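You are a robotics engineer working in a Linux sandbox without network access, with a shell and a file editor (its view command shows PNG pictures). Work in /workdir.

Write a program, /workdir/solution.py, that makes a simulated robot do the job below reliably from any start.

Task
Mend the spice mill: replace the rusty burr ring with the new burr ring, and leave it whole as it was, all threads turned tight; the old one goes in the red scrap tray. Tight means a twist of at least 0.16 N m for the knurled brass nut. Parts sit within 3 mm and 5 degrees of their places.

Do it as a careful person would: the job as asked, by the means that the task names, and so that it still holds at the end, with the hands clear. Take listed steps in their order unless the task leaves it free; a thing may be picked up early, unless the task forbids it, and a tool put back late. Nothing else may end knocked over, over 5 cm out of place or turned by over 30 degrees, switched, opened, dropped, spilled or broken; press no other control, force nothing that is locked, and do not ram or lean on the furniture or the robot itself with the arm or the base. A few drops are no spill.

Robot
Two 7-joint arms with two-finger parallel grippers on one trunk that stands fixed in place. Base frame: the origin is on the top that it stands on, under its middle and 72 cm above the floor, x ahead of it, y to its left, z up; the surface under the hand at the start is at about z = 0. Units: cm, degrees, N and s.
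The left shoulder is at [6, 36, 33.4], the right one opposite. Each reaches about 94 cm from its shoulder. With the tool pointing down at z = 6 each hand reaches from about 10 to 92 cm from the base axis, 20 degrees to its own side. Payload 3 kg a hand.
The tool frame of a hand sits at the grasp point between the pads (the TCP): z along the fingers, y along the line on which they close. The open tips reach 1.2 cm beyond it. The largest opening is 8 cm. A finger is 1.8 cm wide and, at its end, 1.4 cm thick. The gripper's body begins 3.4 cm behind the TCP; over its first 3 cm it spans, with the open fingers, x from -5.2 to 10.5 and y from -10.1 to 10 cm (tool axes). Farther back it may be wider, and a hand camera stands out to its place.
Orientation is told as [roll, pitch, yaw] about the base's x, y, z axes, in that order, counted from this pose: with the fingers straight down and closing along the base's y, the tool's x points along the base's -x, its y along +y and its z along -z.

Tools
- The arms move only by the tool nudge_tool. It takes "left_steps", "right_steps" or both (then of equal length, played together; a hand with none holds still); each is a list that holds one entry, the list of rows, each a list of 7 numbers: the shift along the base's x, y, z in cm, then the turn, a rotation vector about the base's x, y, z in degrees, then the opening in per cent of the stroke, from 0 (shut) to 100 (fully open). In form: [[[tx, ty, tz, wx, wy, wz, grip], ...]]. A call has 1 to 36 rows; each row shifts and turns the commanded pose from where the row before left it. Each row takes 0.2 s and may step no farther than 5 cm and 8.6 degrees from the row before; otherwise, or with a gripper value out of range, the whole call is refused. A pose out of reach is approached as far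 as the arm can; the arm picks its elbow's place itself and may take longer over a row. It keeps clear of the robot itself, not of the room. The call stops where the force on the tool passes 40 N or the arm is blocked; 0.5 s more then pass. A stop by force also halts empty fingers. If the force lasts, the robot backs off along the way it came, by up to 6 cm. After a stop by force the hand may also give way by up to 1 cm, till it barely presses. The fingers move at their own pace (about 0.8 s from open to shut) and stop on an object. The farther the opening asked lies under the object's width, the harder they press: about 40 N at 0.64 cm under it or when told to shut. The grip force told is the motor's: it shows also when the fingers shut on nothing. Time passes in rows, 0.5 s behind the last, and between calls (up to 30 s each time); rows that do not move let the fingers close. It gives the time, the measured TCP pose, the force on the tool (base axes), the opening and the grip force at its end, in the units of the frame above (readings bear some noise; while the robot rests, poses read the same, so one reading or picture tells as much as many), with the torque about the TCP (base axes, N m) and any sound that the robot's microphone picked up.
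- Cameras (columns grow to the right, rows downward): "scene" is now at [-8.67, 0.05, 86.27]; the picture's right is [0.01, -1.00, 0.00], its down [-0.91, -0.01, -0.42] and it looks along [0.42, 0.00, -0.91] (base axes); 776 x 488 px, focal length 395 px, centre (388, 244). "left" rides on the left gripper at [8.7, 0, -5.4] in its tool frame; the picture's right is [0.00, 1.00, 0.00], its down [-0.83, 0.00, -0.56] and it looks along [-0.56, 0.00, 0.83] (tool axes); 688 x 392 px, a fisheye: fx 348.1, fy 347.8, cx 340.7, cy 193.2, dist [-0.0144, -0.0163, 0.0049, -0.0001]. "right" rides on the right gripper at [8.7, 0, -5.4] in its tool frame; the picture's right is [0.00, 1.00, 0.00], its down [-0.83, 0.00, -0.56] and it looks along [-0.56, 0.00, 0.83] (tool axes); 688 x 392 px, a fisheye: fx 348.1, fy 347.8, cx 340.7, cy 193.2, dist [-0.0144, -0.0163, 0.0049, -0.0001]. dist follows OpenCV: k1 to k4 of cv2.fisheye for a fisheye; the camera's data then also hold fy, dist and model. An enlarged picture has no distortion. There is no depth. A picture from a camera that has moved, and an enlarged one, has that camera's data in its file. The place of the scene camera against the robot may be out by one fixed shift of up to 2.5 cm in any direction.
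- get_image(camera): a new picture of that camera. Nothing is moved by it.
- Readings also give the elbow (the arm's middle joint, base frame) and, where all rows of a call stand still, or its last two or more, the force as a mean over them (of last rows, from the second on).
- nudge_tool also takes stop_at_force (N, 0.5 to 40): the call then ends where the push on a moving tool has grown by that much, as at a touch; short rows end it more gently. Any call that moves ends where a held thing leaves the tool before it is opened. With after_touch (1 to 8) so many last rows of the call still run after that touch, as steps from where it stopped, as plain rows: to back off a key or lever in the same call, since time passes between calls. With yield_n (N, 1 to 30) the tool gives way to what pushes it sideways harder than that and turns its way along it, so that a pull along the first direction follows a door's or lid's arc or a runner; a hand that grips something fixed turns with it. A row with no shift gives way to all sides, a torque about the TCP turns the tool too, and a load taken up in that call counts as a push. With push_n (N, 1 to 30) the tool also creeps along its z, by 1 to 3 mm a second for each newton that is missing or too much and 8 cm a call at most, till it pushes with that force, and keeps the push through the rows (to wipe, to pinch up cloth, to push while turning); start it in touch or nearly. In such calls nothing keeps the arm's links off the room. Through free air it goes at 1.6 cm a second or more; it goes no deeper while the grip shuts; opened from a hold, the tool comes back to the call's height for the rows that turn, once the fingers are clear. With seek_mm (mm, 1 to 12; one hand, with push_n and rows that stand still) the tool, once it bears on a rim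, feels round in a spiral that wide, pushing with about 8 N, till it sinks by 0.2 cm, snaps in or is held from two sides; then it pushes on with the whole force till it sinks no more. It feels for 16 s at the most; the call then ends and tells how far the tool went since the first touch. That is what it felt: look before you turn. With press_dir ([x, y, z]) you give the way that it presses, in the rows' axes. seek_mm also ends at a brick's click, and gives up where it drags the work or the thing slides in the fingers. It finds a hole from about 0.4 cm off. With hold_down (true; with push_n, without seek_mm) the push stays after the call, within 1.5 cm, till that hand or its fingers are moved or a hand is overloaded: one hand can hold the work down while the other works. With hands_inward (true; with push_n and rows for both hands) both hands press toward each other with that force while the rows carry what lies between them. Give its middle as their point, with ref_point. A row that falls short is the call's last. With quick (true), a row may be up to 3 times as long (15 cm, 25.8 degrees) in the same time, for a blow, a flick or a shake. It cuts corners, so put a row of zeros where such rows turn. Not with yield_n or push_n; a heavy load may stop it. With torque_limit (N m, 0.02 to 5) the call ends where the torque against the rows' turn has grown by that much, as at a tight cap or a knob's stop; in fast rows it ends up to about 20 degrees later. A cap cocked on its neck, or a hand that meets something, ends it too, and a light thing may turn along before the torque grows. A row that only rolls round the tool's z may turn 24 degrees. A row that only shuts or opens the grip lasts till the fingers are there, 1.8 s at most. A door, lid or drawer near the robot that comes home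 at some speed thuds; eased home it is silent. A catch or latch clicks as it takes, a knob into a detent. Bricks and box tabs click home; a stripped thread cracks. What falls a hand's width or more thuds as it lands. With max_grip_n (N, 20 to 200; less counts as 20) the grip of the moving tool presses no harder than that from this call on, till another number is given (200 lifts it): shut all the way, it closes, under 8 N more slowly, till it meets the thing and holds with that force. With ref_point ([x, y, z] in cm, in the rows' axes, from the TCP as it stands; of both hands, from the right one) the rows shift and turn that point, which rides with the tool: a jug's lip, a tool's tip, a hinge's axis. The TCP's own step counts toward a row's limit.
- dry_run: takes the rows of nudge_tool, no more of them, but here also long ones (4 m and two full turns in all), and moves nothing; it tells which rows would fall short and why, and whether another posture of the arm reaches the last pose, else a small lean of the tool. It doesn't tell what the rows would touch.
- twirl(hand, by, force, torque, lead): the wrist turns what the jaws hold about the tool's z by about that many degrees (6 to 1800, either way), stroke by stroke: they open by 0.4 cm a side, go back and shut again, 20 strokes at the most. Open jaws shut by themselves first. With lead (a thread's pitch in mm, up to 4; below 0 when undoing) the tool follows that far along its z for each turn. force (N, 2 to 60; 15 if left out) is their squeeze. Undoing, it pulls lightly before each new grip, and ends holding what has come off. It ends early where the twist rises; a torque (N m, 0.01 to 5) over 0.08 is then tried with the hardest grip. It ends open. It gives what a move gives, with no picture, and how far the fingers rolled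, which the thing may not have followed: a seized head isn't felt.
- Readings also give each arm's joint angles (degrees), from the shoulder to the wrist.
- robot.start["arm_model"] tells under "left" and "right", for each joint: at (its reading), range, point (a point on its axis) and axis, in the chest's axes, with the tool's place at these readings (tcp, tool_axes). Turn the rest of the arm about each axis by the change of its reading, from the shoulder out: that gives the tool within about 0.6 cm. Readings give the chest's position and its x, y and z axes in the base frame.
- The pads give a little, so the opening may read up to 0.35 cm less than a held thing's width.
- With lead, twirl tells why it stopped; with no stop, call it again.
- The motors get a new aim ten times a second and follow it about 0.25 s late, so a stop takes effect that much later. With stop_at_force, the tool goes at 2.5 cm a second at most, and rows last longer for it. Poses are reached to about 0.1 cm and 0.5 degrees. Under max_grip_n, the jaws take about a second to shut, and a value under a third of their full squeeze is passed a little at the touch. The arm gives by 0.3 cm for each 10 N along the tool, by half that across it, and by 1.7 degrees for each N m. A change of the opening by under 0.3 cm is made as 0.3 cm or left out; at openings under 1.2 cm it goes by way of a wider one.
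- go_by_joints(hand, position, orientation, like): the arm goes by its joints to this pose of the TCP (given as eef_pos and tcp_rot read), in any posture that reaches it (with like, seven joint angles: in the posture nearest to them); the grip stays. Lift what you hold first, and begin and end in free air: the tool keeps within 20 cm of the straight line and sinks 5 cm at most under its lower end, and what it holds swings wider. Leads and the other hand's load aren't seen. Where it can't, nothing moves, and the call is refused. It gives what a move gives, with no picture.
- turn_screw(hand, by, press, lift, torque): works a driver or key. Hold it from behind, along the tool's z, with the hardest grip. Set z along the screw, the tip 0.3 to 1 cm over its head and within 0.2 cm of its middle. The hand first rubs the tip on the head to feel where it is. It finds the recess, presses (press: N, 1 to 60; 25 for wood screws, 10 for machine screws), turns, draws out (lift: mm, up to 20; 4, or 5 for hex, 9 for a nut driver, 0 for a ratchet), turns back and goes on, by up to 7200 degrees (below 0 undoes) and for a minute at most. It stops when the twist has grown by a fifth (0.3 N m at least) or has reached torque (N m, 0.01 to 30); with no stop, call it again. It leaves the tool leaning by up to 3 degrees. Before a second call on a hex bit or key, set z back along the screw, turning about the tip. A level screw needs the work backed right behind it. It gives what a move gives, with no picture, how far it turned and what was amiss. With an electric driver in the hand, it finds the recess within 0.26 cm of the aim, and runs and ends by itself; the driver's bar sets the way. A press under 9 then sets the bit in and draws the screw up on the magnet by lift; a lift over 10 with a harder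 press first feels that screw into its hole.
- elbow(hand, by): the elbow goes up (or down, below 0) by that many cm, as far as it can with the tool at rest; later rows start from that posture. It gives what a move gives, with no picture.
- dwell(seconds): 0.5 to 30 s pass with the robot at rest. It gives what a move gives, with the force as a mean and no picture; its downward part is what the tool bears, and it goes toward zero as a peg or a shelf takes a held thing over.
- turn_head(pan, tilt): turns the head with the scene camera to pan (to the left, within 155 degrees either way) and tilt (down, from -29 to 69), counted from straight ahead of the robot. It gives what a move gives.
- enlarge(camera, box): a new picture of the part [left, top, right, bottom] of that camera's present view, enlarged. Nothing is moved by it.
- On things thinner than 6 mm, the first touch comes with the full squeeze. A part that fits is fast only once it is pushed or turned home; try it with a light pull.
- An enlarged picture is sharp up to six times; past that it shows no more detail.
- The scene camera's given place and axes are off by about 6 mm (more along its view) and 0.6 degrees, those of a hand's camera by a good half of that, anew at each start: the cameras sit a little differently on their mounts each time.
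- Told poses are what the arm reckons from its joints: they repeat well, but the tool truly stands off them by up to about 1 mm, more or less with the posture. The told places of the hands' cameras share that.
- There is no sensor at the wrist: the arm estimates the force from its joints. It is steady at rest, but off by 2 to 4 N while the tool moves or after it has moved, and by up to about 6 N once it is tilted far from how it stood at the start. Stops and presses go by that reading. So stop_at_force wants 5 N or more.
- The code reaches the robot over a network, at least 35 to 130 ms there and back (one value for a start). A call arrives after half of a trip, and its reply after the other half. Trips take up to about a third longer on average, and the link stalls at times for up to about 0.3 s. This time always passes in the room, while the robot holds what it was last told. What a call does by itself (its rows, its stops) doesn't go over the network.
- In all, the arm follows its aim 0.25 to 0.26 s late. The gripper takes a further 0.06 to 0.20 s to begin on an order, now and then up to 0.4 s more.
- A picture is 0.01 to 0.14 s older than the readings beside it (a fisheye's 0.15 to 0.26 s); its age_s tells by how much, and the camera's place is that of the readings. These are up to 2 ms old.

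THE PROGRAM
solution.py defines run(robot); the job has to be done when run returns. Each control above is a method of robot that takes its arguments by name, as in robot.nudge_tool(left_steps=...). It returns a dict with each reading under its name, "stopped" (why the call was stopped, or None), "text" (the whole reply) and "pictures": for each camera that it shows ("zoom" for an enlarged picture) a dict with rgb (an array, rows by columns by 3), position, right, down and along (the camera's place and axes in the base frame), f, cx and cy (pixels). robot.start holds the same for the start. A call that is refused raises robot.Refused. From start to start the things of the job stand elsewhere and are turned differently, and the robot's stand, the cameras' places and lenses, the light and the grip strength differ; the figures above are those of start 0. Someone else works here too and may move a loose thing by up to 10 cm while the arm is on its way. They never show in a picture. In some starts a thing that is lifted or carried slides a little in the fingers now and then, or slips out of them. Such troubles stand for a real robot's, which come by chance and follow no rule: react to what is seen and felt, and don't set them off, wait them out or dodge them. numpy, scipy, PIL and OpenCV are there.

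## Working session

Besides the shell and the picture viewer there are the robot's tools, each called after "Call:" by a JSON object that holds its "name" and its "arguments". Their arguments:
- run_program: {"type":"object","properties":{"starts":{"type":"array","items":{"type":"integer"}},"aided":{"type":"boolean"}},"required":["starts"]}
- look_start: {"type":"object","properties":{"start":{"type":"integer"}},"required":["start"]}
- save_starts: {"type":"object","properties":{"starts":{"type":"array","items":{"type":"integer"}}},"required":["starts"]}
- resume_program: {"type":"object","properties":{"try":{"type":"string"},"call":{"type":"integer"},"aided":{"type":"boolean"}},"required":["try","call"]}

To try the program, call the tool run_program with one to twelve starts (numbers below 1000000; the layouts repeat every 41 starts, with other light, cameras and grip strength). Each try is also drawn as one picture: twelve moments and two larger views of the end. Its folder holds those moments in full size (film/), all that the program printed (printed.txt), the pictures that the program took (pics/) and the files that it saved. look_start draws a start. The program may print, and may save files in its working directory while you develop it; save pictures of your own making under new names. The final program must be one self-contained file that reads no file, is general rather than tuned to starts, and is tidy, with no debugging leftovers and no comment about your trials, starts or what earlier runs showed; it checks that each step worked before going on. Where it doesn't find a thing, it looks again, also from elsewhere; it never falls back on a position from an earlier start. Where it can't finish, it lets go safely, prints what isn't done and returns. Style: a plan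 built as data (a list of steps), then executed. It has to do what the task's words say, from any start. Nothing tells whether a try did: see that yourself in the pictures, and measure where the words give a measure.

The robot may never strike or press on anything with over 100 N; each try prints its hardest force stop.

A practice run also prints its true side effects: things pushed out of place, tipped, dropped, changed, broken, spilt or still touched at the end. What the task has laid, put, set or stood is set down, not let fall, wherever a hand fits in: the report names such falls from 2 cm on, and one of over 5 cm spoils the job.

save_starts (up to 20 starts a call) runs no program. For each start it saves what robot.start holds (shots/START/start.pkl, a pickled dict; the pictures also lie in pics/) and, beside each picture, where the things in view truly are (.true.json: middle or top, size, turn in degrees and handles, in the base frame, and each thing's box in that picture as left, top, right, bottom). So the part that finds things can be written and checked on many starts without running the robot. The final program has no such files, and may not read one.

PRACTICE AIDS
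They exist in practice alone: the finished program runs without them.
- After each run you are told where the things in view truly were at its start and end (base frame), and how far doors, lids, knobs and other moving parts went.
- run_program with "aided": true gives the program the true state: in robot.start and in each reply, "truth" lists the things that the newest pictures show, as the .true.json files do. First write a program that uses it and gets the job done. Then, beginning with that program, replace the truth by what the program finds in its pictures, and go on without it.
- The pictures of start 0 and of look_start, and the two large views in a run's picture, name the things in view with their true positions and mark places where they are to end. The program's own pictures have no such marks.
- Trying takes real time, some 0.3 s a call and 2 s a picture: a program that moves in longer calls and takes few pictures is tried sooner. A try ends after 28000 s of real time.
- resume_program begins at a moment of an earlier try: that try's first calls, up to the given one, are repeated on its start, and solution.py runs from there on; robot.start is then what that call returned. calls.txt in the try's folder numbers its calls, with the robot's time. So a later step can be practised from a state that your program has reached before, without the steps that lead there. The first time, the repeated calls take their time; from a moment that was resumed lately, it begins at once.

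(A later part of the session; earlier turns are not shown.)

```bash
cd /workdir; cat > tab.py <<'E'
import json,pickle,glob
for s in range(41):
    try: d=pickle.load(open(f'shots/{s}/start.pkl','rb'))
    except: continue
    T={}
    for c in ['scene','left','right']:
        for t in json.load(open(f'shots/{s}/pics/000_{c}.true.json'))['things']:
            T.setdefault(t['name'],t)
    def f(n):
        t=T.get(n)
        if not t: return '---'
        p=t.get('centre',t.get('top'))
        return '(%5.1f %5.1f %4.1f|%4.0f)'%(*p,t['yaw'])
    print(s,'mill',f('green spice mill'),'new',f('new burr ring'),'tray',f('scrap'),'leaf',f('leaflet'),'L',d['left_eef_pos'],'R',d['right_eef_pos'],d['head pan, tilt'], [k for k in T if k not in ('green spice mill','new burr ring','scrap','leaflet','brass hopper','steel crank','knurled brass nut','rusty burr ring')])
print()
for s in range(41):
    try: T={t['name']:t for t in json.load(open(f'shots/{s}/pics/000_scene.true.json'))['things']}
    except: continue
    print(s,[(k[:9],t['size'],t.get('foot_top_z'),t['yaw']) for k,t in T.items() if k not in('leaflet',)])
E
python3 tab.py
```

```text
0 mill ( 24.0  16.0  8.6|-154) new ( 28.0 -19.2  1.1| -64) tray ( 38.1 -31.4  0.4| -90) leaf ( 61.2   9.8 13.3|-105) L [45.46, 30.15, 41.34] R [62.13, -17.22, 41.32] [0.4, 65.3] []
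1 mill ( 22.5  14.3  8.6|-151) new (  7.3   6.9  1.1|  94) tray ( 14.7 -12.7  0.4| 177) leaf ( 56.0  22.9 13.3| -89) L [44.55, 50.14, 37.59] R [48.51, -0.89, 40.17] [-11.0, 59.5] []
2 mill ( 18.3 -14.6  8.6| -42) new ( 32.2 -26.1  1.1| 154) tray ( 42.9 -38.9  0.4| -91) leaf ( 49.5  -0.9 13.3| -47) L [48.24, -4.99, 40.42] R [40.08, -45.64, 33.96] [-55.4, 67.1] ['red scrap tray']
3 mill ( 38.4 -19.3  8.6| -99) new ( 30.1  -8.3  1.1|  53) tray ( 57.1 -42.9  0.4| -48) leaf ( 49.7   6.0 13.3| -29) L [59.82, 0.07, 35.3] R [37.72, -39.75, 35.94] [-17.8, 57.4] ['red scrap tray']
4 mill ( 29.0 -22.2  8.6| -24) new ( 50.1 -32.5  1.1| -77) tray ( 48.5 -48.8  0.4| -50) leaf ( 56.2  -1.8 13.3| -52) L [48.0, -7.19, 42.46] R [35.56, -54.13, 36.19] [-22.4, 59.7] ['red scrap tray']
5 mill ( 22.3  17.9  8.6|-120) new (  1.1   9.4  1.1|  26) tray ( 21.0 -12.1  0.4| 101) leaf ( 56.7  20.9 13.3| -78) L [39.95, 54.04, 37.41] R [48.26, 5.07, 43.82] [6.0, 71.3] []
6 mill ( 26.6  -8.2  8.6|  42) new ( 34.6 -31.7  1.1| -10) tray ( 52.9 -31.7  0.4|  37) leaf ( 53.0   0.4 13.3| -53) L [48.47, -2.2, 39.94] R [35.3, -42.48, 44.01] [-12.6, 61.3] []
7 mill ( 31.1  -8.9  8.6|-106) new ( 16.9 -20.4  1.1|  38) tray ( 44.9 -40.1  0.4| -79) leaf ( 54.6   0.1 13.3| -35) L [54.71, -2.3, 41.36] R [39.35, -37.54, 34.56] [-22.7, 61.3] ['red scrap tray']
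8 mill ( 28.4 -14.3  8.6|-102) new ( 17.6 -28.4  1.1| 127) tray ( 34.4 -42.9  0.4|  69) leaf ( 57.7 -22.8 13.3| -86) L [47.78, -8.35, 42.69] R [36.63, -49.72, 42.58] [-49.2, 60.3] ['red scrap tray']
9 mill ( 35.4  32.3  8.6| -59) new ( 22.1  19.2  1.1| -22) tray ( 17.8  -7.1  0.4|  72) leaf ( 57.3  21.3 13.3| -96) L [39.55, 55.96, 44.2] R [52.23, 0.43, 36.88] [27.2, 65.3] []
10 mill ( 28.8 -14.5  8.6| -71) new ( 29.1 -37.1  1.1|-121) tray ( 27.2 -53.0  0.4| -87) leaf ( 57.3 -23.2 13.3| -85) L [54.95, -1.52, 37.63] R [32.08, -44.8, 39.39] [-37.1, 62.7] ['red scrap tray']
11 mill ( 20.0   5.2  8.6| -68) new ( 20.8  17.7  1.1|-165) tray ( 12.4 -16.5  0.4| 138) leaf ( 51.6  23.7 13.3| -76) L [46.07, 34.44, 40.62] R [48.12, -6.16, 36.04] [-2.0, 70.2] []
12 mill ( 35.0 -12.6  8.6| -49) new ( 51.7 -27.2  1.1| -22) tray ( 45.6 -47.9  0.4| -10) leaf ( 51.8   5.3 13.3| -30) L [54.0, -8.0, 34.15] R [43.31, -51.91, 36.21] [-18.6, 59.0] ['red scrap tray']
13 mill ( 22.0 -14.7  8.6| -92) new ( 27.8 -28.4  1.1| 142) tray ( 43.8 -18.0  0.4| 137) leaf ( 55.6   3.5 13.3| -47) L [55.72, -3.53, 39.7] R [40.53, -54.59, 40.37] [-8.3, 66.0] ['red scrap tray']
14 mill ( 32.4  11.7  8.6| -91) new (  6.2  19.1  1.1|  -4) tray ( 12.3 -12.6  0.4| -67) leaf ( 53.0   1.7 13.3|-132) L [44.34, 37.43, 41.02] R [56.44, -1.13, 40.85] [-2.4, 67.7] []
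15 mill ( 28.2  -2.7  8.6| -61) new ( 17.8 -27.2  1.1| 179) tray ( 39.1 -27.7  0.4| 120) leaf ( 51.9   2.0 13.3| -41) L [55.04, 3.52, 38.93] R [37.69, -35.6, 35.11] [-17.6, 60.4] ['red scrap tray']
16 mill ( 31.5 -20.8  8.6|   2) new ( 30.7 -37.4  1.1|  49) tray ( 45.0 -47.3  0.4| -57) leaf ( 48.7  -6.9 13.3| -41) L [47.77, -8.43, 42.52] R [30.84, -44.29, 35.84] [-26.7, 59.8] ['red scrap tray']
17 mill ( 25.7 -11.5  8.6| -73) new ( 36.3 -45.7  1.1| -51) tray ( 56.5 -41.5  0.4| -70) leaf ( 53.4  -0.8 13.3| -41) L [47.7, -8.86, 38.53] R [33.05, -44.86, 42.35] [-19.9, 60.6] []
18 mill ( 35.6 -10.3  8.6| -72) new ( 15.3 -10.7  1.1| 131) tray ( 48.2 -39.7  0.4|  -8) leaf ( 51.3   3.8 13.3| -43) L [59.17, 1.27, 34.68] R [40.07, -48.46, 41.2] [-19.6, 62.3] ['red scrap tray']
19 mill ( 36.7 -33.2  8.6| -62) new ( 23.8 -40.1  1.1|-178) tray ( 24.3 -61.2  0.4| -68) leaf ( 59.5 -17.4 13.3| -83) L [55.36, -8.56, 33.64] R [34.55, -43.3, 38.3] [-52.8, 60.4] ['red scrap tray']
20 mill ( 18.2  16.6  8.6|-103) new ( 24.7  -9.0  1.1| -40) tray ( 33.7 -24.1  0.4| -71) leaf ( 56.0   1.2 13.3| -84) L [45.68, 44.67, 35.76] R [48.54, 0.33, 34.01] [2.6, 67.6] ['red scrap tray']
21 mill ( 35.3 -11.1  8.6| -22) new ( 20.3 -25.5  1.1|  85) tray ( 50.8 -34.5  0.4|  57) leaf ( 56.7   2.9 13.3| -42) L [48.53, -0.67, 41.12] R [46.81, -49.01, 33.94] [-8.5, 62.8] ['red scrap tray']
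22 mill ( 26.7 -13.1  8.6|-126) new ( 34.9 -36.5  1.1|-104) tray ( 28.6 -65.4  0.4| -76) leaf ( 52.8 -17.9 13.3| -98) L [47.58, -9.35, 36.31] R [32.94, -48.76, 33.34] [-37.2, 59.0] ['red scrap tray']
23 mill ( 31.2 -13.8  8.6| -49) new ( 29.7 -33.9  1.1|  61) tray ( 42.8 -30.9  0.4|-133) leaf ( 50.9   2.4 13.3| -30) L [53.42, -1.72, 35.49] R [33.58, -43.73, 34.07] [-8.7, 56.8] ['red scrap tray']
24 mill ( 16.9  -5.2  8.6| -32) new ( 31.8 -18.5  1.1| 102) tray ( 48.5 -32.1  0.4| -29) leaf ( 56.2  -2.3 13.3| -56) L [48.5, -1.71, 36.82] R [40.81, -38.36, 37.14] [-24.6, 64.8] ['red scrap tray']
25 mill ( 21.7 -27.4  8.6| -38) new ( 31.4 -19.1  1.1|  39) tray ( 57.3 -31.1  0.4| 154) leaf ( 43.5   4.6 13.3| -26) L [51.26, -8.82, 36.68] R [41.47, -42.88, 37.0] [-21.2, 60.6] ['red scrap tray']
26 mill ( 35.6 -18.0  8.6| -40) new ( 22.4 -11.3  1.1|  42) tray ( 48.1 -35.3  0.4|  86) leaf ( 48.7  -1.6 13.3| -52) L [48.24, -4.88, 36.79] R [38.63, -47.12, 38.66] [-30.5, 61.0] ['red scrap tray']
27 mill ( 23.2 -21.8  8.6|-135) new ( 37.0 -17.4  1.1|  43) tray ( 28.9 -42.0  0.4| -64) leaf ( 55.9 -19.3 13.3| -90) L [48.22, -5.36, 43.44] R [35.99, -52.7, 36.09] [-24.8, 64.5] ['red scrap tray']
28 mill ( 24.9 -25.8  8.6| -37) new ( 39.8 -29.8  1.1| 174) tray ( 52.5 -40.1  0.4| -33) leaf ( 55.0  -4.9 13.3| -39) L [51.63, -1.06, 36.37] R [42.56, -53.22, 40.87] [-26.8, 59.3] ['red scrap tray']
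29 mill ( 33.3 -24.0  8.6| -97) new ( 15.0 -21.0  1.1| 126) tray ( 39.9 -44.6  0.4|  52) leaf ( 62.7 -23.0 13.3| -96) L [48.5, -2.98, 33.41] R [37.42, -55.82, 43.44] [-25.6, 62.7] ['red scrap tray']
30 mill ( 21.8 -23.8  8.6|   2) new ( 40.8 -12.9  1.1|  98) tray ( 61.1 -42.7  0.4| -78) leaf ( 52.5   4.6 13.3| -52) L [47.94, -7.18, 43.26] R [39.32, -48.61, 37.6] [-20.5, 59.4] ['red scrap tray']
31 mill ( 34.5 -15.3  8.6| -61) new ( 37.7 -35.3  1.1| -60) tray ( 43.0 -48.0  0.4|  -7) leaf ( 57.8   0.4 13.3| -44) L [57.08, -2.2, 33.43] R [38.33, -54.41, 35.98] [-19.0, 59.6] ['red scrap tray']
32 mill ( 42.3 -24.3  8.6| -38) new ( 31.1 -17.1  1.1| -82) tray ( 54.4 -55.0  0.4| -26) leaf ( 63.3  -8.9 13.3| -57) L [48.51, -1.0, 38.87] R [33.21, -51.55, 34.3] [-25.2, 57.1] ['red scrap tray']
33 mill ( 26.1 -16.0  8.6|-119) new ( 25.8 -30.3  1.1| -21) tray ( 21.7 -57.3  0.4| -69) leaf ( 54.8 -13.8 13.3|-106) L [47.94, -7.37, 38.44] R [33.07, -50.82, 35.27] [-27.0, 61.2] ['red scrap tray']
34 mill ( 20.6  -9.8  8.6|  -3) new ( 31.4 -20.4  1.1|  71) tray ( 41.8 -45.8  0.4|-144) leaf ( 56.2   0.9 13.3| -36) L [48.09, -6.52, 36.42] R [31.23, -46.32, 39.92] [-15.9, 65.0] ['red scrap tray']
35 mill ( 18.1 -11.1  8.6| -48) new ( 32.2 -38.8  1.1| 115) tray ( 50.0 -43.6  0.4| -55) leaf ( 42.8  -1.8 13.3| -51) L [48.49, -1.26, 36.12] R [41.09, -45.07, 34.31] [-30.5, 62.4] ['red scrap tray']
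36 mill ( 22.1 -21.7  8.6|  -1) new ( 41.3 -24.7  1.1|  70) tray ( 43.5 -48.6  0.4| -65) leaf ( 40.5   1.3 13.3| -41) L [51.55, -8.56, 39.5] R [38.99, -50.02, 37.13] [-37.7, 61.1] ['red scrap tray']
37 mill ( 18.2 -15.2  8.6| -71) new ( 34.4 -39.9  1.1| -67) tray ( 28.9 -64.8  0.4| -93) leaf ( 53.2 -32.3 13.3|-103) L [48.13, -5.68, 35.81] R [42.57, -50.56, 35.49] [-45.6, 58.9] ['red scrap tray']
38 mill ( 22.0  14.7  8.6|-112) new ( 39.1  19.2  1.1| 113) tray ( 23.3 -14.1  0.4|-129) leaf ( 59.6  26.1 13.3| -83) L [47.62, 43.65, 35.76] R [54.12, 7.08, 35.25] [-1.5, 67.0] []
39 mill ( 21.3 -15.4  8.6| -95) new ( 44.2 -16.1  1.1|  82) tray ( 52.1 -34.6  0.4|  63) leaf ( 57.6   1.1 13.3| -44) L [48.42, -2.69, 40.41] R [34.75, -44.49, 33.8] [-22.8, 61.6] ['red scrap tray']

0 [('green spi', [12.0, 12.0, 17.3], [0.0, 17.3], -154.0), ('new burr ', [4.2, 4.9, 2.2], [0.0, 2.3], -64.0), ('brass hop', [5.8, 5.8, 5.3], [9.0, 14.3], -154.0), ('steel cra', [10.0, 2.6, 3.8], [14.8, 18.6], -154.0), ('knurled b', [2.8, 2.8, 1.9], [16.2, 18.1], -154.0), ('rusty bur', [4.2, 4.9, 2.2], [9.0, 11.3], -154.0), ('scrap', [10.4, 12.4], None, -90.0)]
1 [('green spi', [12.0, 12.0, 17.3], [0.0, 17.3], -151.0), ('new burr ', [4.2, 4.9, 2.2], [0.0, 2.3], 94.0), ('brass hop', [5.8, 5.8, 5.3], [9.0, 14.3], -151.0), ('steel cra', [10.0, 2.6, 3.8], [14.8, 18.6], -151.0), ('knurled b', [2.8, 2.8, 1.9], [16.2, 18.1], -151.0), ('rusty bur', [4.2, 4.9, 2.2], [9.0, 11.3], -151.0), ('scrap', [10.4, 12.4], None, 177.0)]
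2 [('green spi', [12.0, 12.0, 17.3], [0.0, 17.3], -42.0), ('new burr ', [4.2, 4.9, 2.2], [0.0, 2.3], 154.0), ('brass hop', [5.8, 5.8, 5.3], [9.0, 14.3], -42.0), ('steel cra', [10.0, 2.6, 3.8], [14.8, 18.6], -42.0), ('knurled b', [2.8, 2.8, 1.9], [16.2, 18.1], -42.0), ('rusty bur', [4.2, 4.9, 2.2], [9.0, 11.3], -42.0), ('scrap', [10.4, 12.4], None, -91.0), ('red scrap', [11.0, 13.0, 2.5], [0.0, 2.5], -91.0)]
3 [('green spi', [12.0, 12.0, 17.3], [0.0, 17.3], -99.0), ('new burr ', [4.2, 4.9, 2.2], [0.0, 2.3], 53.0), ('brass hop', [5.8, 5.8, 5.3], [9.0, 14.3], -99.0), ('steel cra', [10.0, 2.6, 3.8], [14.8, 18.6], -99.0), ('knurled b', [2.8, 2.8, 1.9], [16.2, 18.1], -99.0), ('rusty bur', [4.2, 4.9, 2.2], [9.0, 11.3], -99.0), ('scrap', [10.4, 12.4], None, -48.0), ('red scrap', [11.0, 13.0, 2.5], [0.0, 2.5], -48.0)]
4 [('green spi', [12.0, 12.0, 17.3], [0.0, 17.3], -24.0), ('new burr ', [4.2, 4.9, 2.2], [0.0, 2.3], -77.0), ('brass hop', [5.8, 5.8, 5.3], [9.0, 14.3], -24.0), ('steel cra', [10.0, 2.6, 3.8], [14.8, 18.6], -24.0), ('knurled b', [2.8, 2.8, 1.9], [16.2, 18.1], -24.0), ('rusty bur', [4.2, 4.9, 2.2], [9.0, 11.3], -24.0), ('scrap', [10.4, 12.4], None, -50.0), ('red scrap', [11.0, 13.0, 2.5], [0.0, 2.5], -50.0)]
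5 [('green spi', [12.0, 12.0, 17.3], [0.0, 17.3], -120.0), ('new burr ', [4.2, 4.9, 2.2], [0.0, 2.3], 26.0), ('brass hop', [5.8, 5.8, 5.3], [9.0, 14.3], -120.0), ('steel cra', [10.0, 2.6, 3.8], [14.8, 18.6], -120.0), ('knurled b', [2.8, 2.8, 1.9], [16.2, 18.1], -120.0), ('rusty bur', [4.2, 4.9, 2.2], [9.0, 11.3], -120.0), ('scrap', [10.4, 12.4], None, 101.0)]
6 [('green spi', [12.0, 12.0, 17.3], [0.0, 17.3], 42.0), ('new burr ', [4.2, 4.9, 2.2], [0.0, 2.3], -10.0), ('brass hop', [5.8, 5.8, 5.3], [9.0, 14.3], 42.0), ('steel cra', [10.0, 2.6, 3.8], [14.8, 18.6], 42.0), ('knurled b', [2.8, 2.8, 1.9], [16.2, 18.1], 42.0), ('rusty bur', [4.2, 4.9, 2.2], [9.0, 11.3], 42.0), ('scrap', [10.4, 12.4], None, 37.0)]
7 [('green spi', [12.0, 12.0, 17.3], [0.0, 17.3], -106.0), ('new burr ', [4.2, 4.9, 2.2], [0.0, 2.3], 38.0), ('brass hop', [5.8, 5.8, 5.3], [9.0, 14.3], -106.0), ('steel cra', [10.0, 2.6, 3.8], [14.8, 18.6], -106.0), ('knurled b', [2.8, 2.8, 1.9], [16.2, 18.1], -106.0), ('rusty bur', [4.2, 4.9, 2.2], [9.0, 11.3], -106.0), ('scrap', [10.4, 12.4], None, -79.0), ('red scrap', [11.0, 13.0, 2.5], [0.0, 2.5], -79.0)]
8 [('green spi', [12.0, 12.0, 17.3], [0.0, 17.3], -102.0), ('new burr ', [4.2, 4.9, 2.2], [0.0, 2.3], 127.0), ('brass hop', [5.8, 5.8, 5.3], [9.0, 14.3], -102.0), ('steel cra', [10.0, 2.6, 3.8], [14.8, 18.6], -102.0), ('knurled b', [2.8, 2.8, 1.9], [16.2, 18.1], -102.0), ('rusty bur', [4.2, 4.9, 2.2], [9.0, 11.3], -102.0), ('scrap', [10.4, 12.4], None, 69.0), ('red scrap', [11.0, 13.0, 2.5], [0.0, 2.5], 69.0)]
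9 [('green spi', [12.0, 12.0, 17.3], [0.0, 17.3], -59.0), ('new burr ', [4.2, 4.9, 2.2], [0.0, 2.3], -22.0), ('brass hop', [5.8, 5.8, 5.3], [9.0, 14.3], -59.0), ('steel cra', [10.0, 2.6, 3.8], [14.8, 18.6], -59.0), ('knurled b', [2.8, 2.8, 1.9], [16.2, 18.1], -59.0), ('rusty bur', [4.2, 4.9, 2.2], [9.0, 11.3], -59.0), ('scrap', [10.4, 12.4], None, 72.0)]
10 [('green spi', [12.0, 12.0, 17.3], [0.0, 17.3], -71.0), ('new burr ', [4.2, 4.9, 2.2], [0.0, 2.3], -121.0), ('brass hop', [5.8, 5.8, 5.3], [9.0, 14.3], -71.0), ('steel cra', [10.0, 2.6, 3.8], [14.8, 18.6], -71.0), ('knurled b', [2.8, 2.8, 1.9], [16.2, 18.1], -71.0), ('rusty bur', [4.2, 4.9, 2.2], [9.0, 11.3], -71.0), ('scrap', [10.4, 12.4], None, -87.0), ('red scrap', [11.0, 13.0, 2.5], [0.0, 2.5], -87.0)]
11 [('green spi', [12.0, 12.0, 17.3], [0.0, 17.3], -68.0), ('new burr ', [4.2, 4.9, 2.2], [0.0, 2.3], -165.0), ('brass hop', [5.8, 5.8, 5.3], [9.0, 14.3], -68.0), ('steel cra', [10.0, 2.6, 3.8], [14.8, 18.6], -68.0), ('knurled b', [2.8, 2.8, 1.9], [16.2, 18.1], -68.0), ('rusty bur', [4.2, 4.9, 2.2], [9.0, 11.3], -68.0), ('scrap', [10.4, 12.4], None, 138.0)]
12 [('green spi', [12.0, 12.0, 17.3], [0.0, 17.3], -49.0), ('new burr ', [4.2, 4.9, 2.2], [0.0, 2.3], -22.0), ('brass hop', [5.8, 5.8, 5.3], [9.0, 14.3], -49.0), ('steel cra', [10.0, 2.6, 3.8], [14.8, 18.6], -49.0), ('knurled b', [2.8, 2.8, 1.9], [16.2, 18.1], -49.0), ('rusty bur', [4.2, 4.9, 2.2], [9.0, 11.3], -49.0), ('scrap', [10.4, 12.4], None, -10.0), ('red scrap', [11.0, 13.0, 2.5], [0.0, 2.5], -10.0)]
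13 [('green spi', [12.0, 12.0, 17.3], [0.0, 17.3], -92.0), ('new burr ', [4.2, 4.9, 2.2], [0.0, 2.3], 142.0), ('brass hop', [5.8, 5.8, 5.3], [9.0, 14.3], -92.0), ('steel cra', [10.0, 2.6, 3.8], [14.8, 18.6], -92.0), ('knurled b', [2.8, 2.8, 1.9], [16.2, 18.1], -92.0), ('rusty bur', [4.2, 4.9, 2.2], [9.0, 11.3], -92.0), ('scrap', [10.4, 12.4], None, 137.0), ('red scrap', [11.0, 13.0, 2.5], [0.0, 2.5], 137.0)]
14 [('green spi', [12.0, 12.0, 17.3], [0.0, 17.3], -91.0), ('new burr ', [4.2, 4.9, 2.2], [0.0, 2.3], -4.0), ('brass hop', [5.8, 5.8, 5.3], [9.0, 14.3], -91.0), ('steel cra', [10.0, 2.6, 3.8], [14.8, 18.6], -91.0), ('knurled b', [2.8, 2.8, 1.9], [16.2, 18.1], -91.0), ('rusty bur', [4.2, 4.9, 2.2], [9.0, 11.3], -91.0), ('scrap', [10.4, 12.4], None, -67.0)]
15 [('green spi', [12.0, 12.0, 17.3], [0.0, 17.3], -61.0), ('new burr ', [4.2, 4.9, 2.2], [0.0, 2.3], 179.0), ('brass hop', [5.8, 5.8, 5.3], [9.0, 14.3], -61.0), ('steel cra', [10.0, 2.6, 3.8], [14.8, 18.6], -61.0), ('knurled b', [2.8, 2.8, 1.9], [16.2, 18.1], -61.0), ('rusty bur', [4.2, 4.9, 2.2], [9.0, 11.3], -61.0), ('scrap', [10.4, 12.4], None, 120.0), ('red scrap', [11.0, 13.0, 2.5], [0.0, 2.5], 120.0)]
16 [('green spi', [12.0, 12.0, 17.3], [0.0, 17.3], 2.0), ('new burr ', [4.2, 4.9, 2.2], [0.0, 2.3], 49.0), ('brass hop', [5.8, 5.8, 5.3], [9.0, 14.3], 2.0), ('steel cra', [10.0, 2.6, 3.8], [14.8, 18.6], 2.0), ('knurled b', [2.8, 2.8, 1.9], [16.2, 18.1], 2.0), ('rusty bur', [4.2, 4.9, 2.2], [9.0, 11.3], 2.0), ('scrap', [10.4, 12.4], None, -57.0), ('red scrap', [11.0, 13.0, 2.5], [0.0, 2.5], -57.0)]
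17 [('green spi', [12.0, 12.0, 17.3], [0.0, 17.3], -73.0), ('new burr ', [4.2, 4.9, 2.2], [0.0, 2.3], -51.0), ('brass hop', [5.8, 5.8, 5.3], [9.0, 14.3], -73.0), ('steel cra', [10.0, 2.6, 3.8], [14.8, 18.6], -73.0), ('knurled b', [2.8, 2.8, 1.9], [16.2, 18.1], -73.0), ('rusty bur', [4.2, 4.9, 2.2], [9.0, 11.3], -73.0), ('scrap', [10.4, 12.4], None, -70.0)]
18 [('green spi', [12.0, 12.0, 17.3], [0.0, 17.3], -72.0), ('new burr ', [4.2, 4.9, 2.2], [0.0, 2.3], 131.0), ('brass hop', [5.8, 5.8, 5.3], [9.0, 14.3], -72.0), ('steel cra', [10.0, 2.6, 3.8], [14.8, 18.6], -72.0), ('knurled b', [2.8, 2.8, 1.9], [16.2, 18.1], -72.0), ('rusty bur', [4.2, 4.9, 2.2], [9.0, 11.3], -72.0), ('scrap', [10.4, 12.4], None, -8.0), ('red scrap', [11.0, 13.0, 2.5], [0.0, 2.5], -8.0)]
19 [('green spi', [12.0, 12.0, 17.3], [0.0, 17.3], -62.0), ('new burr ', [4.2, 4.9, 2.2], [0.0, 2.3], -178.0), ('brass hop', [5.8, 5.8, 5.3], [9.0, 14.3], -62.0), ('steel cra', [10.0, 2.6, 3.8], [14.8, 18.6], -62.0), ('knurled b', [2.8, 2.8, 1.9], [16.2, 18.1], -62.0), ('rusty bur', [4.2, 4.9, 2.2], [9.0, 11.3], -62.0), ('scrap', [10.4, 12.4], None, -68.0), ('red scrap', [11.0, 13.0, 2.5], [0.0, 2.5], -68.0)]
20 [('green spi', [12.0, 12.0, 17.3], [0.0, 17.3], -103.0), ('new burr ', [4.2, 4.9, 2.2], [0.0, 2.3], -40.0), ('brass hop', [5.8, 5.8, 5.3], [9.0, 14.3], -103.0), ('steel cra', [10.0, 2.6, 3.8], [14.8, 18.6], -103.0), ('knurled b', [2.8, 2.8, 1.9], [16.2, 18.1], -103.0), ('scrap', [10.4, 12.4], None, -71.0), ('red scrap', [11.0, 13.0, 2.5], [0.0, 2.5], -71.0)]
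21 [('green spi', [12.0, 12.0, 17.3], [0.0, 17.3], -22.0), ('new burr ', [4.2, 4.9, 2.2], [0.0, 2.3], 85.0), ('brass hop', [5.8, 5.8, 5.3], [9.0, 14.3], -22.0), ('steel cra', [10.0, 2.6, 3.8], [14.8, 18.6], -22.0), ('knurled b', [2.8, 2.8, 1.9], [16.2, 18.1], -22.0), ('rusty bur', [4.2, 4.9, 2.2], [9.0, 11.3], -22.0), ('scrap', [10.4, 12.4], None, 57.0), ('red scrap', [11.0, 13.0, 2.5], [0.0, 2.5], 57.0)]
22 [('green spi', [12.0, 12.0, 17.3], [0.0, 17.3], -126.0), ('new burr ', [4.2, 4.9, 2.2], [0.0, 2.3], -104.0), ('brass hop', [5.8, 5.8, 5.3], [9.0, 14.3], -126.0), ('steel cra', [10.0, 2.6, 3.8], [14.8, 18.6], -126.0), ('knurled b', [2.8, 2.8, 1.9], [16.2, 18.1], -126.0), ('rusty bur', [4.2, 4.9, 2.2], [9.0, 11.3], -126.0), ('scrap', [10.4, 12.4], None, -76.0), ('red scrap', [11.0, 13.0, 2.5], [0.0, 2.5], -76.0)]
23 [('green spi', [12.0, 12.0, 17.3], [0.0, 17.3], -49.0), ('new burr ', [4.2, 4.9, 2.2], [0.0, 2.3], 61.0), ('brass hop', [5.8, 5.8, 5.3], [9.0, 14.3], -49.0), ('steel cra', [10.0, 2.6, 3.8], [14.8, 18.6], -49.0), ('knurled b', [2.8, 2.8, 1.9], [16.2, 18.1], -49.0), ('rusty bur', [4.2, 4.9, 2.2], [9.0, 11.3], -49.0), ('scrap', [10.4, 12.4], None, -133.0), ('red scrap', [11.0, 13.0, 2.5], [0.0, 2.5], -133.0)]
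24 [('green spi', [12.0, 12.0, 17.3], [0.0, 17.3], -32.0), ('new burr ', [4.2, 4.9, 2.2], [0.0, 2.3], 102.0), ('brass hop', [5.8, 5.8, 5.3], [9.0, 14.3], -32.0), ('steel cra', [10.0, 2.6, 3.8], [14.8, 18.6], -32.0), ('knurled b', [2.8, 2.8, 1.9], [16.2, 18.1], -32.0), ('rusty bur', [4.2, 4.9, 2.2], [9.0, 11.3], -32.0), ('scrap', [10.4, 12.4], None, -29.0), ('red scrap', [11.0, 13.0, 2.5], [0.0, 2.5], -29.0)]
25 [('green spi', [12.0, 12.0, 17.3], [0.0, 17.3], -38.0), ('new burr ', [4.2, 4.9, 2.2], [0.0, 2.3], 39.0), ('brass hop', [5.8, 5.8, 5.3], [9.0, 14.3], -38.0), ('steel cra', [10.0, 2.6, 3.8], [14.8, 18.6], -38.0), ('knurled b', [2.8, 2.8, 1.9], [16.2, 18.1], -38.0), ('rusty bur', [4.2, 4.9, 2.2], [9.0, 11.3], -38.0), ('scrap', [10.4, 12.4], None, 154.0), ('red scrap', [11.0, 13.0, 2.5], [0.0, 2.5], 154.0)]
26 [('green spi', [12.0, 12.0, 17.3], [0.0, 17.3], -40.0), ('new burr ', [4.2, 4.9, 2.2], [0.0, 2.3], 42.0), ('brass hop', [5.8, 5.8, 5.3], [9.0, 14.3], -40.0), ('steel cra', [10.0, 2.6, 3.8], [14.8, 18.6], -40.0), ('knurled b', [2.8, 2.8, 1.9], [16.2, 18.1], -40.0), ('rusty bur', [4.2, 4.9, 2.2], [9.0, 11.3], -40.0), ('scrap', [10.4, 12.4], None, 86.0), ('red scrap', [11.0, 13.0, 2.5], [0.0, 2.5], 86.0)]
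27 [('green spi', [12.0, 12.0, 17.3], [0.0, 17.3], -135.0), ('new burr ', [4.2, 4.9, 2.2], [0.0, 2.3], 43.0), ('brass hop', [5.8, 5.8, 5.3], [9.0, 14.3], -135.0), ('steel cra', [10.0, 2.6, 3.8], [14.8, 18.6], -135.0), ('knurled b', [2.8, 2.8, 1.9], [16.2, 18.1], -135.0), ('rusty bur', [4.2, 4.9, 2.2], [9.0, 11.3], -135.0), ('scrap', [10.4, 12.4], None, -64.0), ('red scrap', [11.0, 13.0, 2.5], [0.0, 2.5], -64.0)]
28 [('green spi', [12.0, 12.0, 17.3], [0.0, 17.3], -37.0), ('new burr ', [4.2, 4.9, 2.2], [0.0, 2.3], 174.0), ('brass hop', [5.8, 5.8, 5.3], [9.0, 14.3], -37.0), ('steel cra', [10.0, 2.6, 3.8], [14.8, 18.6], -37.0), ('knurled b', [2.8, 2.8, 1.9], [16.2, 18.1], -37.0), ('rusty bur', [4.2, 4.9, 2.2], [9.0, 11.3], -37.0), ('scrap', [10.4, 12.4], None, -33.0), ('red scrap', [11.0, 13.0, 2.5], [0.0, 2.5], -33.0)]
29 [('green spi', [12.0, 12.0, 17.3], [0.0, 17.3], -97.0), ('new burr ', [4.2, 4.9, 2.2], [0.0, 2.3], 126.0), ('brass hop', [5.8, 5.8, 5.3], [9.0, 14.3], -97.0), ('steel cra', [10.0, 2.6, 3.8], [14.8, 18.6], -97.0), ('knurled b', [2.8, 2.8, 1.9], [16.2, 18.1], -97.0), ('rusty bur', [4.2, 4.9, 2.2], [9.0, 11.3], -97.0), ('scrap', [10.4, 12.4], None, 52.0), ('red scrap', [11.0, 13.0, 2.5], [0.0, 2.5], 52.0)]
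30 [('green spi', [12.0, 12.0, 17.3], [0.0, 17.3], 2.0), ('new burr ', [4.2, 4.9, 2.2], [0.0, 2.3], 98.0), ('brass hop', [5.8, 5.8, 5.3], [9.0, 14.3], 2.0), ('steel cra', [10.0, 2.6, 3.8], [14.8, 18.6], 2.0), ('knurled b', [2.8, 2.8, 1.9], [16.2, 18.1], 2.0), ('rusty bur', [4.2, 4.9, 2.2], [9.0, 11.3], 2.0), ('scrap', [10.4, 12.4], None, -78.0), ('red scrap', [11.0, 13.0, 2.5], [0.0, 2.5], -78.0)]
31 [('green spi', [12.0, 12.0, 17.3], [0.0, 17.3], -61.0), ('new burr ', [4.2, 4.9, 2.2], [0.0, 2.3], -60.0), ('brass hop', [5.8, 5.8, 5.3], [9.0, 14.3], -61.0), ('steel cra', [10.0, 2.6, 3.8], [14.8, 18.6], -61.0), ('knurled b', [2.8, 2.8, 1.9], [16.2, 18.1], -61.0), ('rusty bur', [4.2, 4.9, 2.2], [9.0, 11.3], -61.0), ('scrap', [10.4, 12.4], None, -7.0), ('red scrap', [11.0, 13.0, 2.5], [0.0, 2.5], -7.0)]
32 [('green spi', [12.0, 12.0, 17.3], [0.0, 17.3], -38.0), ('new burr ', [4.2, 4.9, 2.2], [0.0, 2.3], -82.0), ('brass hop', [5.8, 5.8, 5.3], [9.0, 14.3], -38.0), ('steel cra', [10.0, 2.6, 3.8], [14.8, 18.6], -38.0), ('knurled b', [2.8, 2.8, 1.9], [16.2, 18.1], -38.0), ('rusty bur', [4.2, 4.9, 2.2], [9.0, 11.3], -38.0), ('scrap', [10.4, 12.4], None, -26.0), ('red scrap', [11.0, 13.0, 2.5], [0.0, 2.5], -26.0)]
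33 [('green spi', [12.0, 12.0, 17.3], [0.0, 17.3], -119.0), ('new burr ', [4.2, 4.9, 2.2], [0.0, 2.3], -21.0), ('brass hop', [5.8, 5.8, 5.3], [9.0, 14.3], -119.0), ('steel cra', [10.0, 2.6, 3.8], [14.8, 18.6], -119.0), ('knurled b', [2.8, 2.8, 1.9], [16.2, 18.1], -119.0), ('rusty bur', [4.2, 4.9, 2.2], [9.0, 11.3], -119.0), ('scrap', [10.4, 12.4], None, -69.0), ('red scrap', [11.0, 13.0, 2.5], [0.0, 2.5], -69.0)]
34 [('green spi', [12.0, 12.0, 17.3], [0.0, 17.3], -3.0), ('new burr ', [4.2, 4.9, 2.2], [0.0, 2.3], 71.0), ('brass hop', [5.8, 5.8, 5.3], [9.0, 14.3], -3.0), ('steel cra', [10.0, 2.6, 3.8], [14.8, 18.6], -3.0), ('knurled b', [2.8, 2.8, 1.9], [16.2, 18.1], -3.0), ('rusty bur', [4.2, 4.9, 2.2], [9.0, 11.3], -3.0), ('scrap', [10.4, 12.4], None, -144.0), ('red scrap', [11.0, 13.0, 2.5], [0.0, 2.5], -144.0)]
35 [('green spi', [12.0, 12.0, 17.3], [0.0, 17.3], -48.0), ('new burr ', [4.2, 4.9, 2.2], [0.0, 2.3], 115.0), ('brass hop', [5.8, 5.8, 5.3], [9.0, 14.3], -48.0), ('steel cra', [10.0, 2.6, 3.8], [14.8, 18.6], -48.0), ('knurled b', [2.8, 2.8, 1.9], [16.2, 18.1], -48.0), ('rusty bur', [4.2, 4.9, 2.2], [9.0, 11.3], -48.0), ('scrap', [10.4, 12.4], None, -55.0), ('red scrap', [11.0, 13.0, 2.5], [0.0, 2.5], -55.0)]
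36 [('green spi', [12.0, 12.0, 17.3], [0.0, 17.3], -1.0), ('new burr ', [4.2, 4.9, 2.2], [0.0, 2.3], 70.0), ('brass hop', [5.8, 5.8, 5.3], [9.0, 14.3], -1.0), ('steel cra', [10.0, 2.6, 3.8], [14.8, 18.6], -1.0), ('knurled b', [2.8, 2.8, 1.9], [16.2, 18.1], -1.0), ('rusty bur', [4.2, 4.9, 2.2], [9.0, 11.3], -1.0), ('scrap', [10.4, 12.4], None, -65.0), ('red scrap', [11.0, 13.0, 2.5], [0.0, 2.5], -65.0)]
37 [('green spi', [12.0, 12.0, 17.3], [0.0, 17.3], -71.0), ('new burr ', [4.2, 4.9, 2.2], [0.0, 2.3], -67.0), ('brass hop', [5.8, 5.8, 5.3], [9.0, 14.3], -71.0), ('steel cra', [10.0, 2.6, 3.8], [14.8, 18.6], -71.0), ('knurled b', [2.8, 2.8, 1.9], [16.2, 18.1], -71.0), ('rusty bur', [4.2, 4.9, 2.2], [9.0, 11.3], -71.0), ('scrap', [10.4, 12.4], None, -93.0), ('red scrap', [11.0, 13.0, 2.5], [0.0, 2.5], -93.0)]
38 [('green spi', [12.0, 12.0, 17.3], [0.0, 17.3], -112.0), ('new burr ', [4.2, 4.9, 2.2], [0.0, 2.3], 113.0), ('brass hop', [5.8, 5.8, 5.3], [9.0, 14.3], -112.0), ('steel cra', [10.0, 2.6, 3.8], [14.8, 18.6], -112.0), ('knurled b', [2.8, 2.8, 1.9], [16.2, 18.1], -112.0), ('rusty bur', [4.2, 4.9, 2.2], [9.0, 11.3], -112.0), ('scrap', [10.4, 12.4], None, -129.0)]
39 [('green spi', [12.0, 12.0, 17.3], [0.0, 17.3], -95.0), ('new burr ', [4.2, 4.9, 2.2], [0.0, 2.3], 82.0), ('brass hop', [5.8, 5.8, 5.3], [9.0, 14.3], -95.0), ('steel cra', [10.0, 2.6, 3.8], [14.8, 18.6], -95.0), ('knurled b', [2.8, 2.8, 1.9], [16.2, 18.1], -95.0), ('rusty bur', [4.2, 4.9, 2.2], [9.0, 11.3], -95.0), ('scrap', [10.4, 12.4], None, 63.0), ('red scrap', [11.0, 13.0, 2.5], [0.0, 2.5], 63.0)]
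```

```bash
cd /workdir; python3 -c "
from PIL import Image
for k in range(0,40,12):
    W=Image.new('RGB',(776*3,488*4))
    for i in range(12):
        if k+i<40: W.paste(Image.open(f'shots/{k+i}/pics/000_scene.png'),(776*(i%3),488*(i//3)))
    W.save(f'pics/m{k}.png')
"
```

```text
(no output)
```

View /workdir/pics/m0.png

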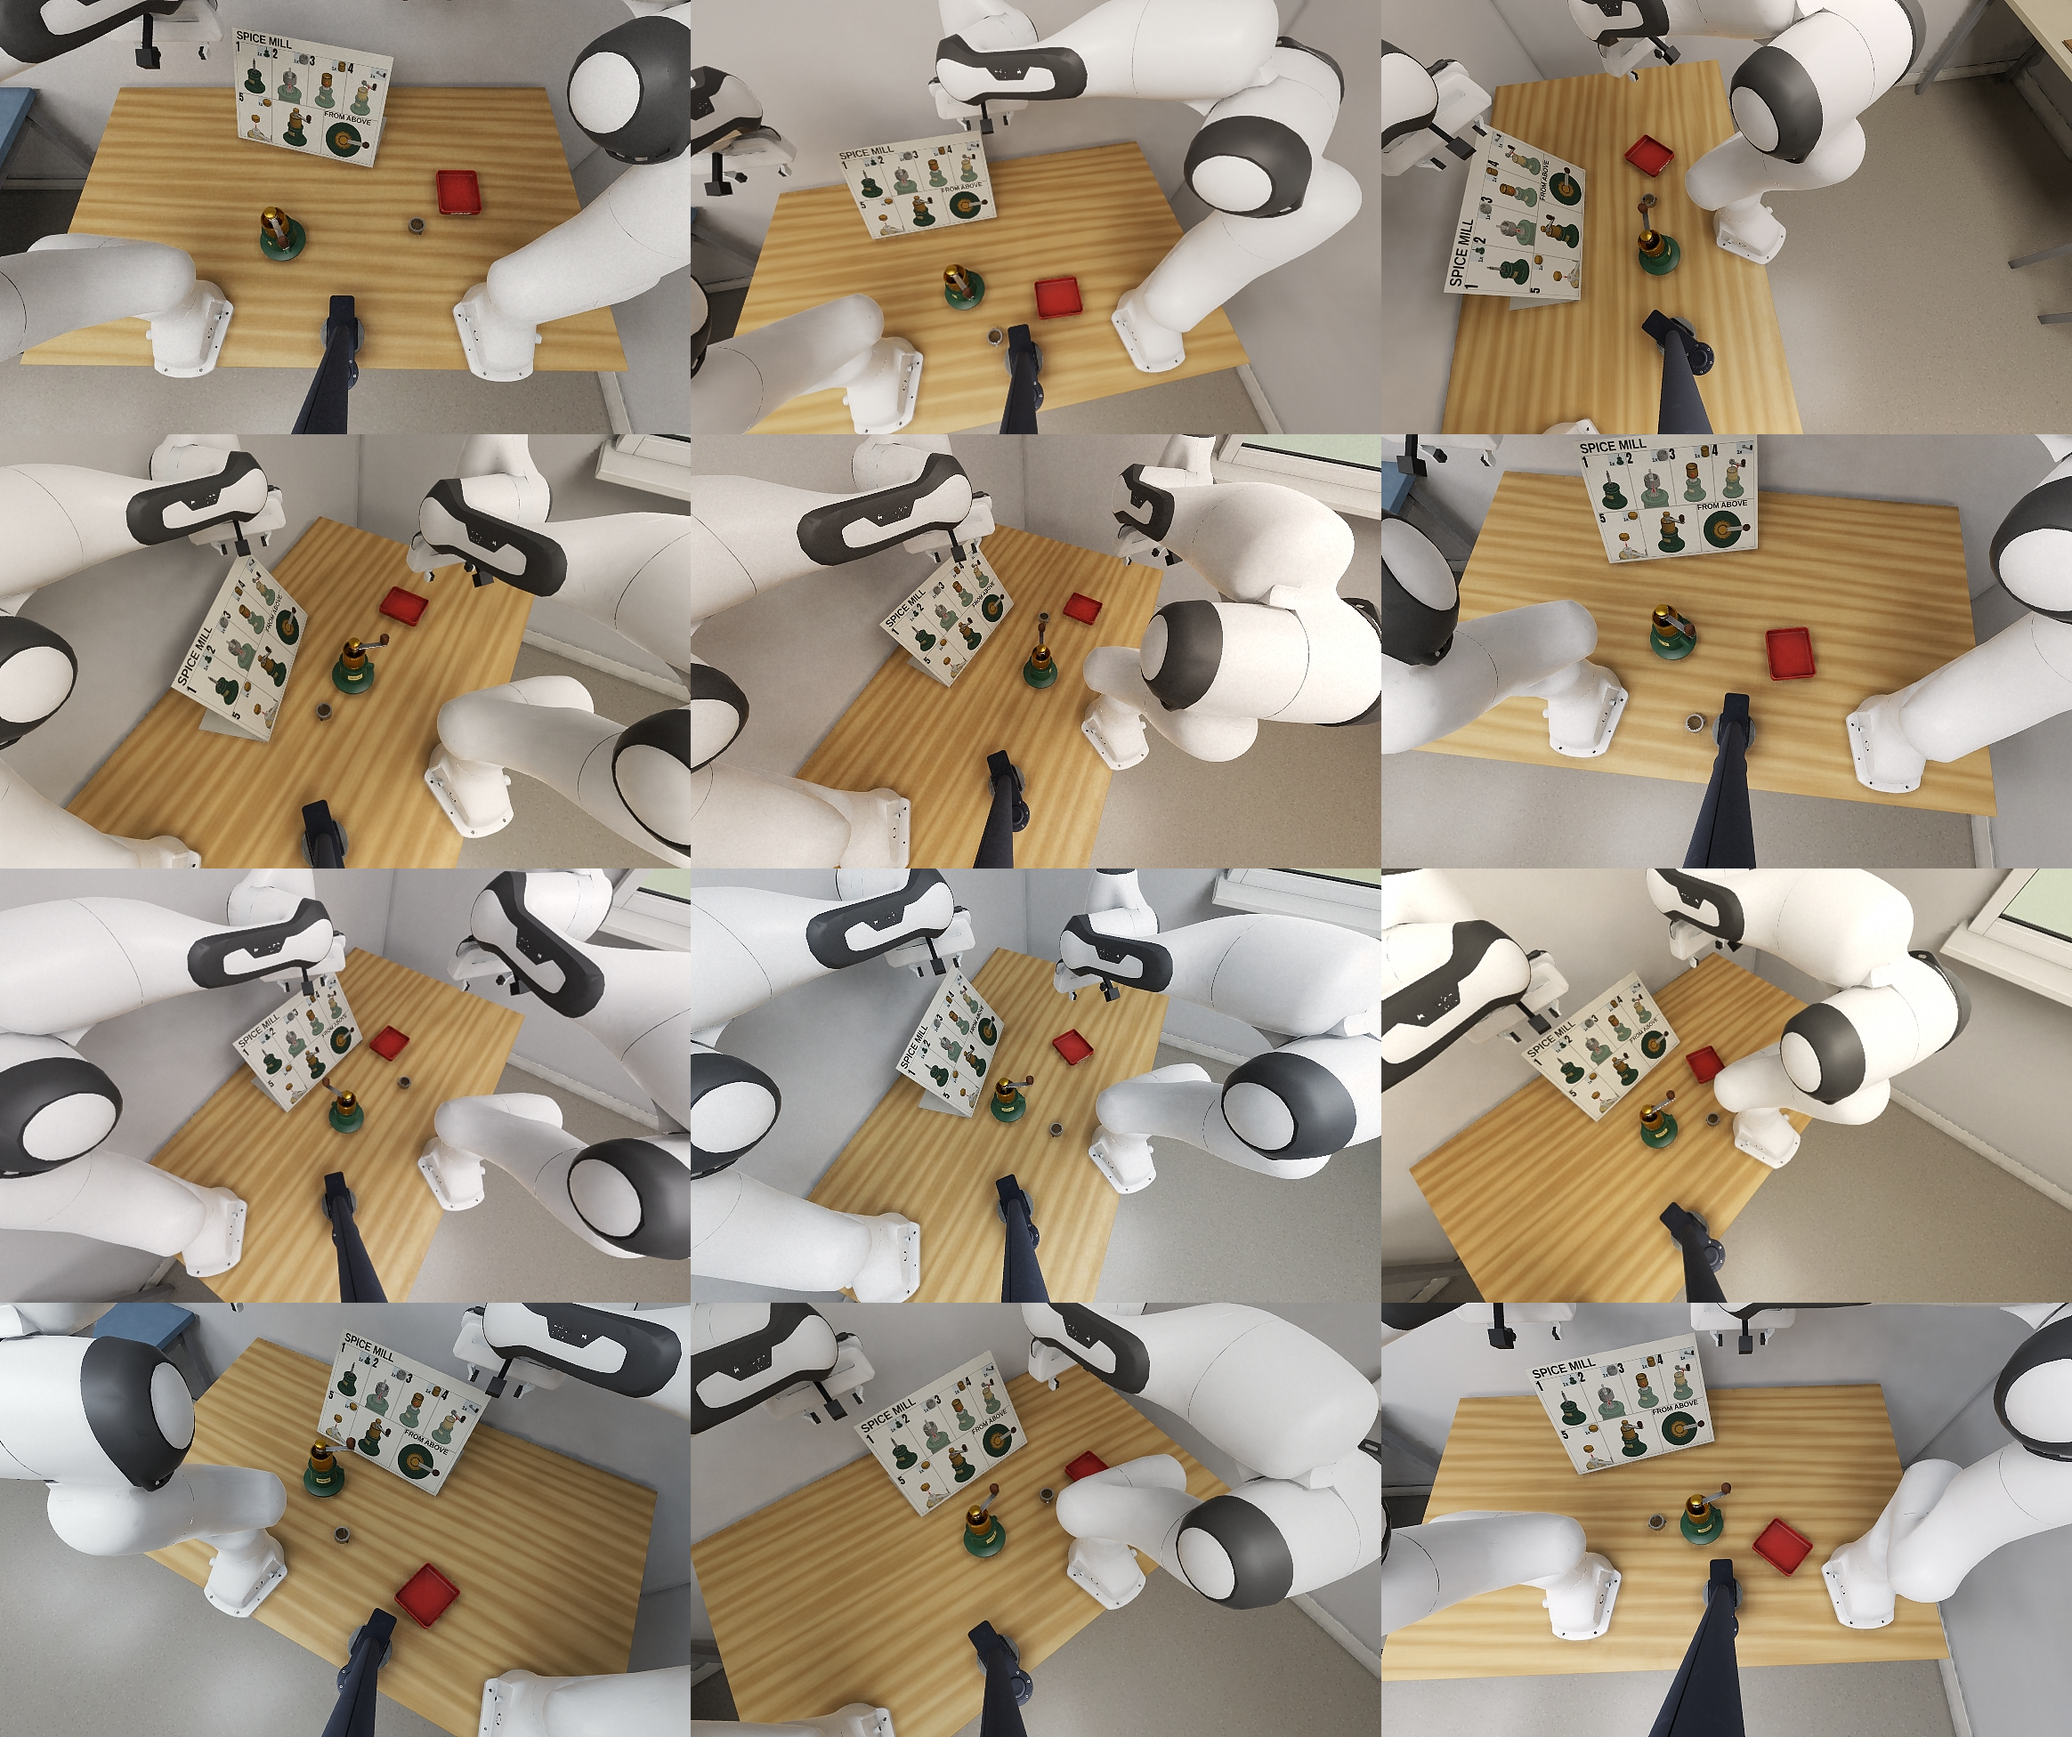

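```bash
cd /workdir; cat > solution.py <<'E'
import numpy as np
def run(robot):
    r=robot.enlarge(camera="scene",box=[255,25,450,195]); print(r["text"]); print({k:v for k,v in r["pictures"]["zoom"].items() if k!='rgb'}, r["pictures"]["zoom"]["rgb"].shape, list(r["pictures"]))
    r=robot.enlarge(camera="scene",box=[275,222,365,302]); print({k:v for k,v in r["pictures"]["zoom"].items() if k!='rgb'}, r["pictures"]["zoom"]["rgb"].shape)
    r=robot.enlarge(camera="scene",box=[440,180,550,280]); print({k:v for k,v in r["pictures"]["zoom"].items() if k!='rgb'}, r["pictures"]["zoom"]["rgb"].shape)
    r=robot.enlarge(camera="left",box=[180,100,360,340]); print({k:v for k,v in r["pictures"]["zoom"].items() if k!='rgb'}, r["pictures"]["zoom"]["rgb"].shape)
    r=robot.enlarge(camera="left",box=[30,80,220,290])
    r=robot.nudge_tool(left_steps=[[[0,0,0,0,0,0,100]]]); print(r["text"]); print(list(r), list(r["pictures"]))
    r=robot.dry_run(left_steps=[[[-20,-10,-10,0,0,0,100]]]); print(r)
    print([a for a in dir(robot) if not a.startswith('_')])
E
```

```text
(no output)
```

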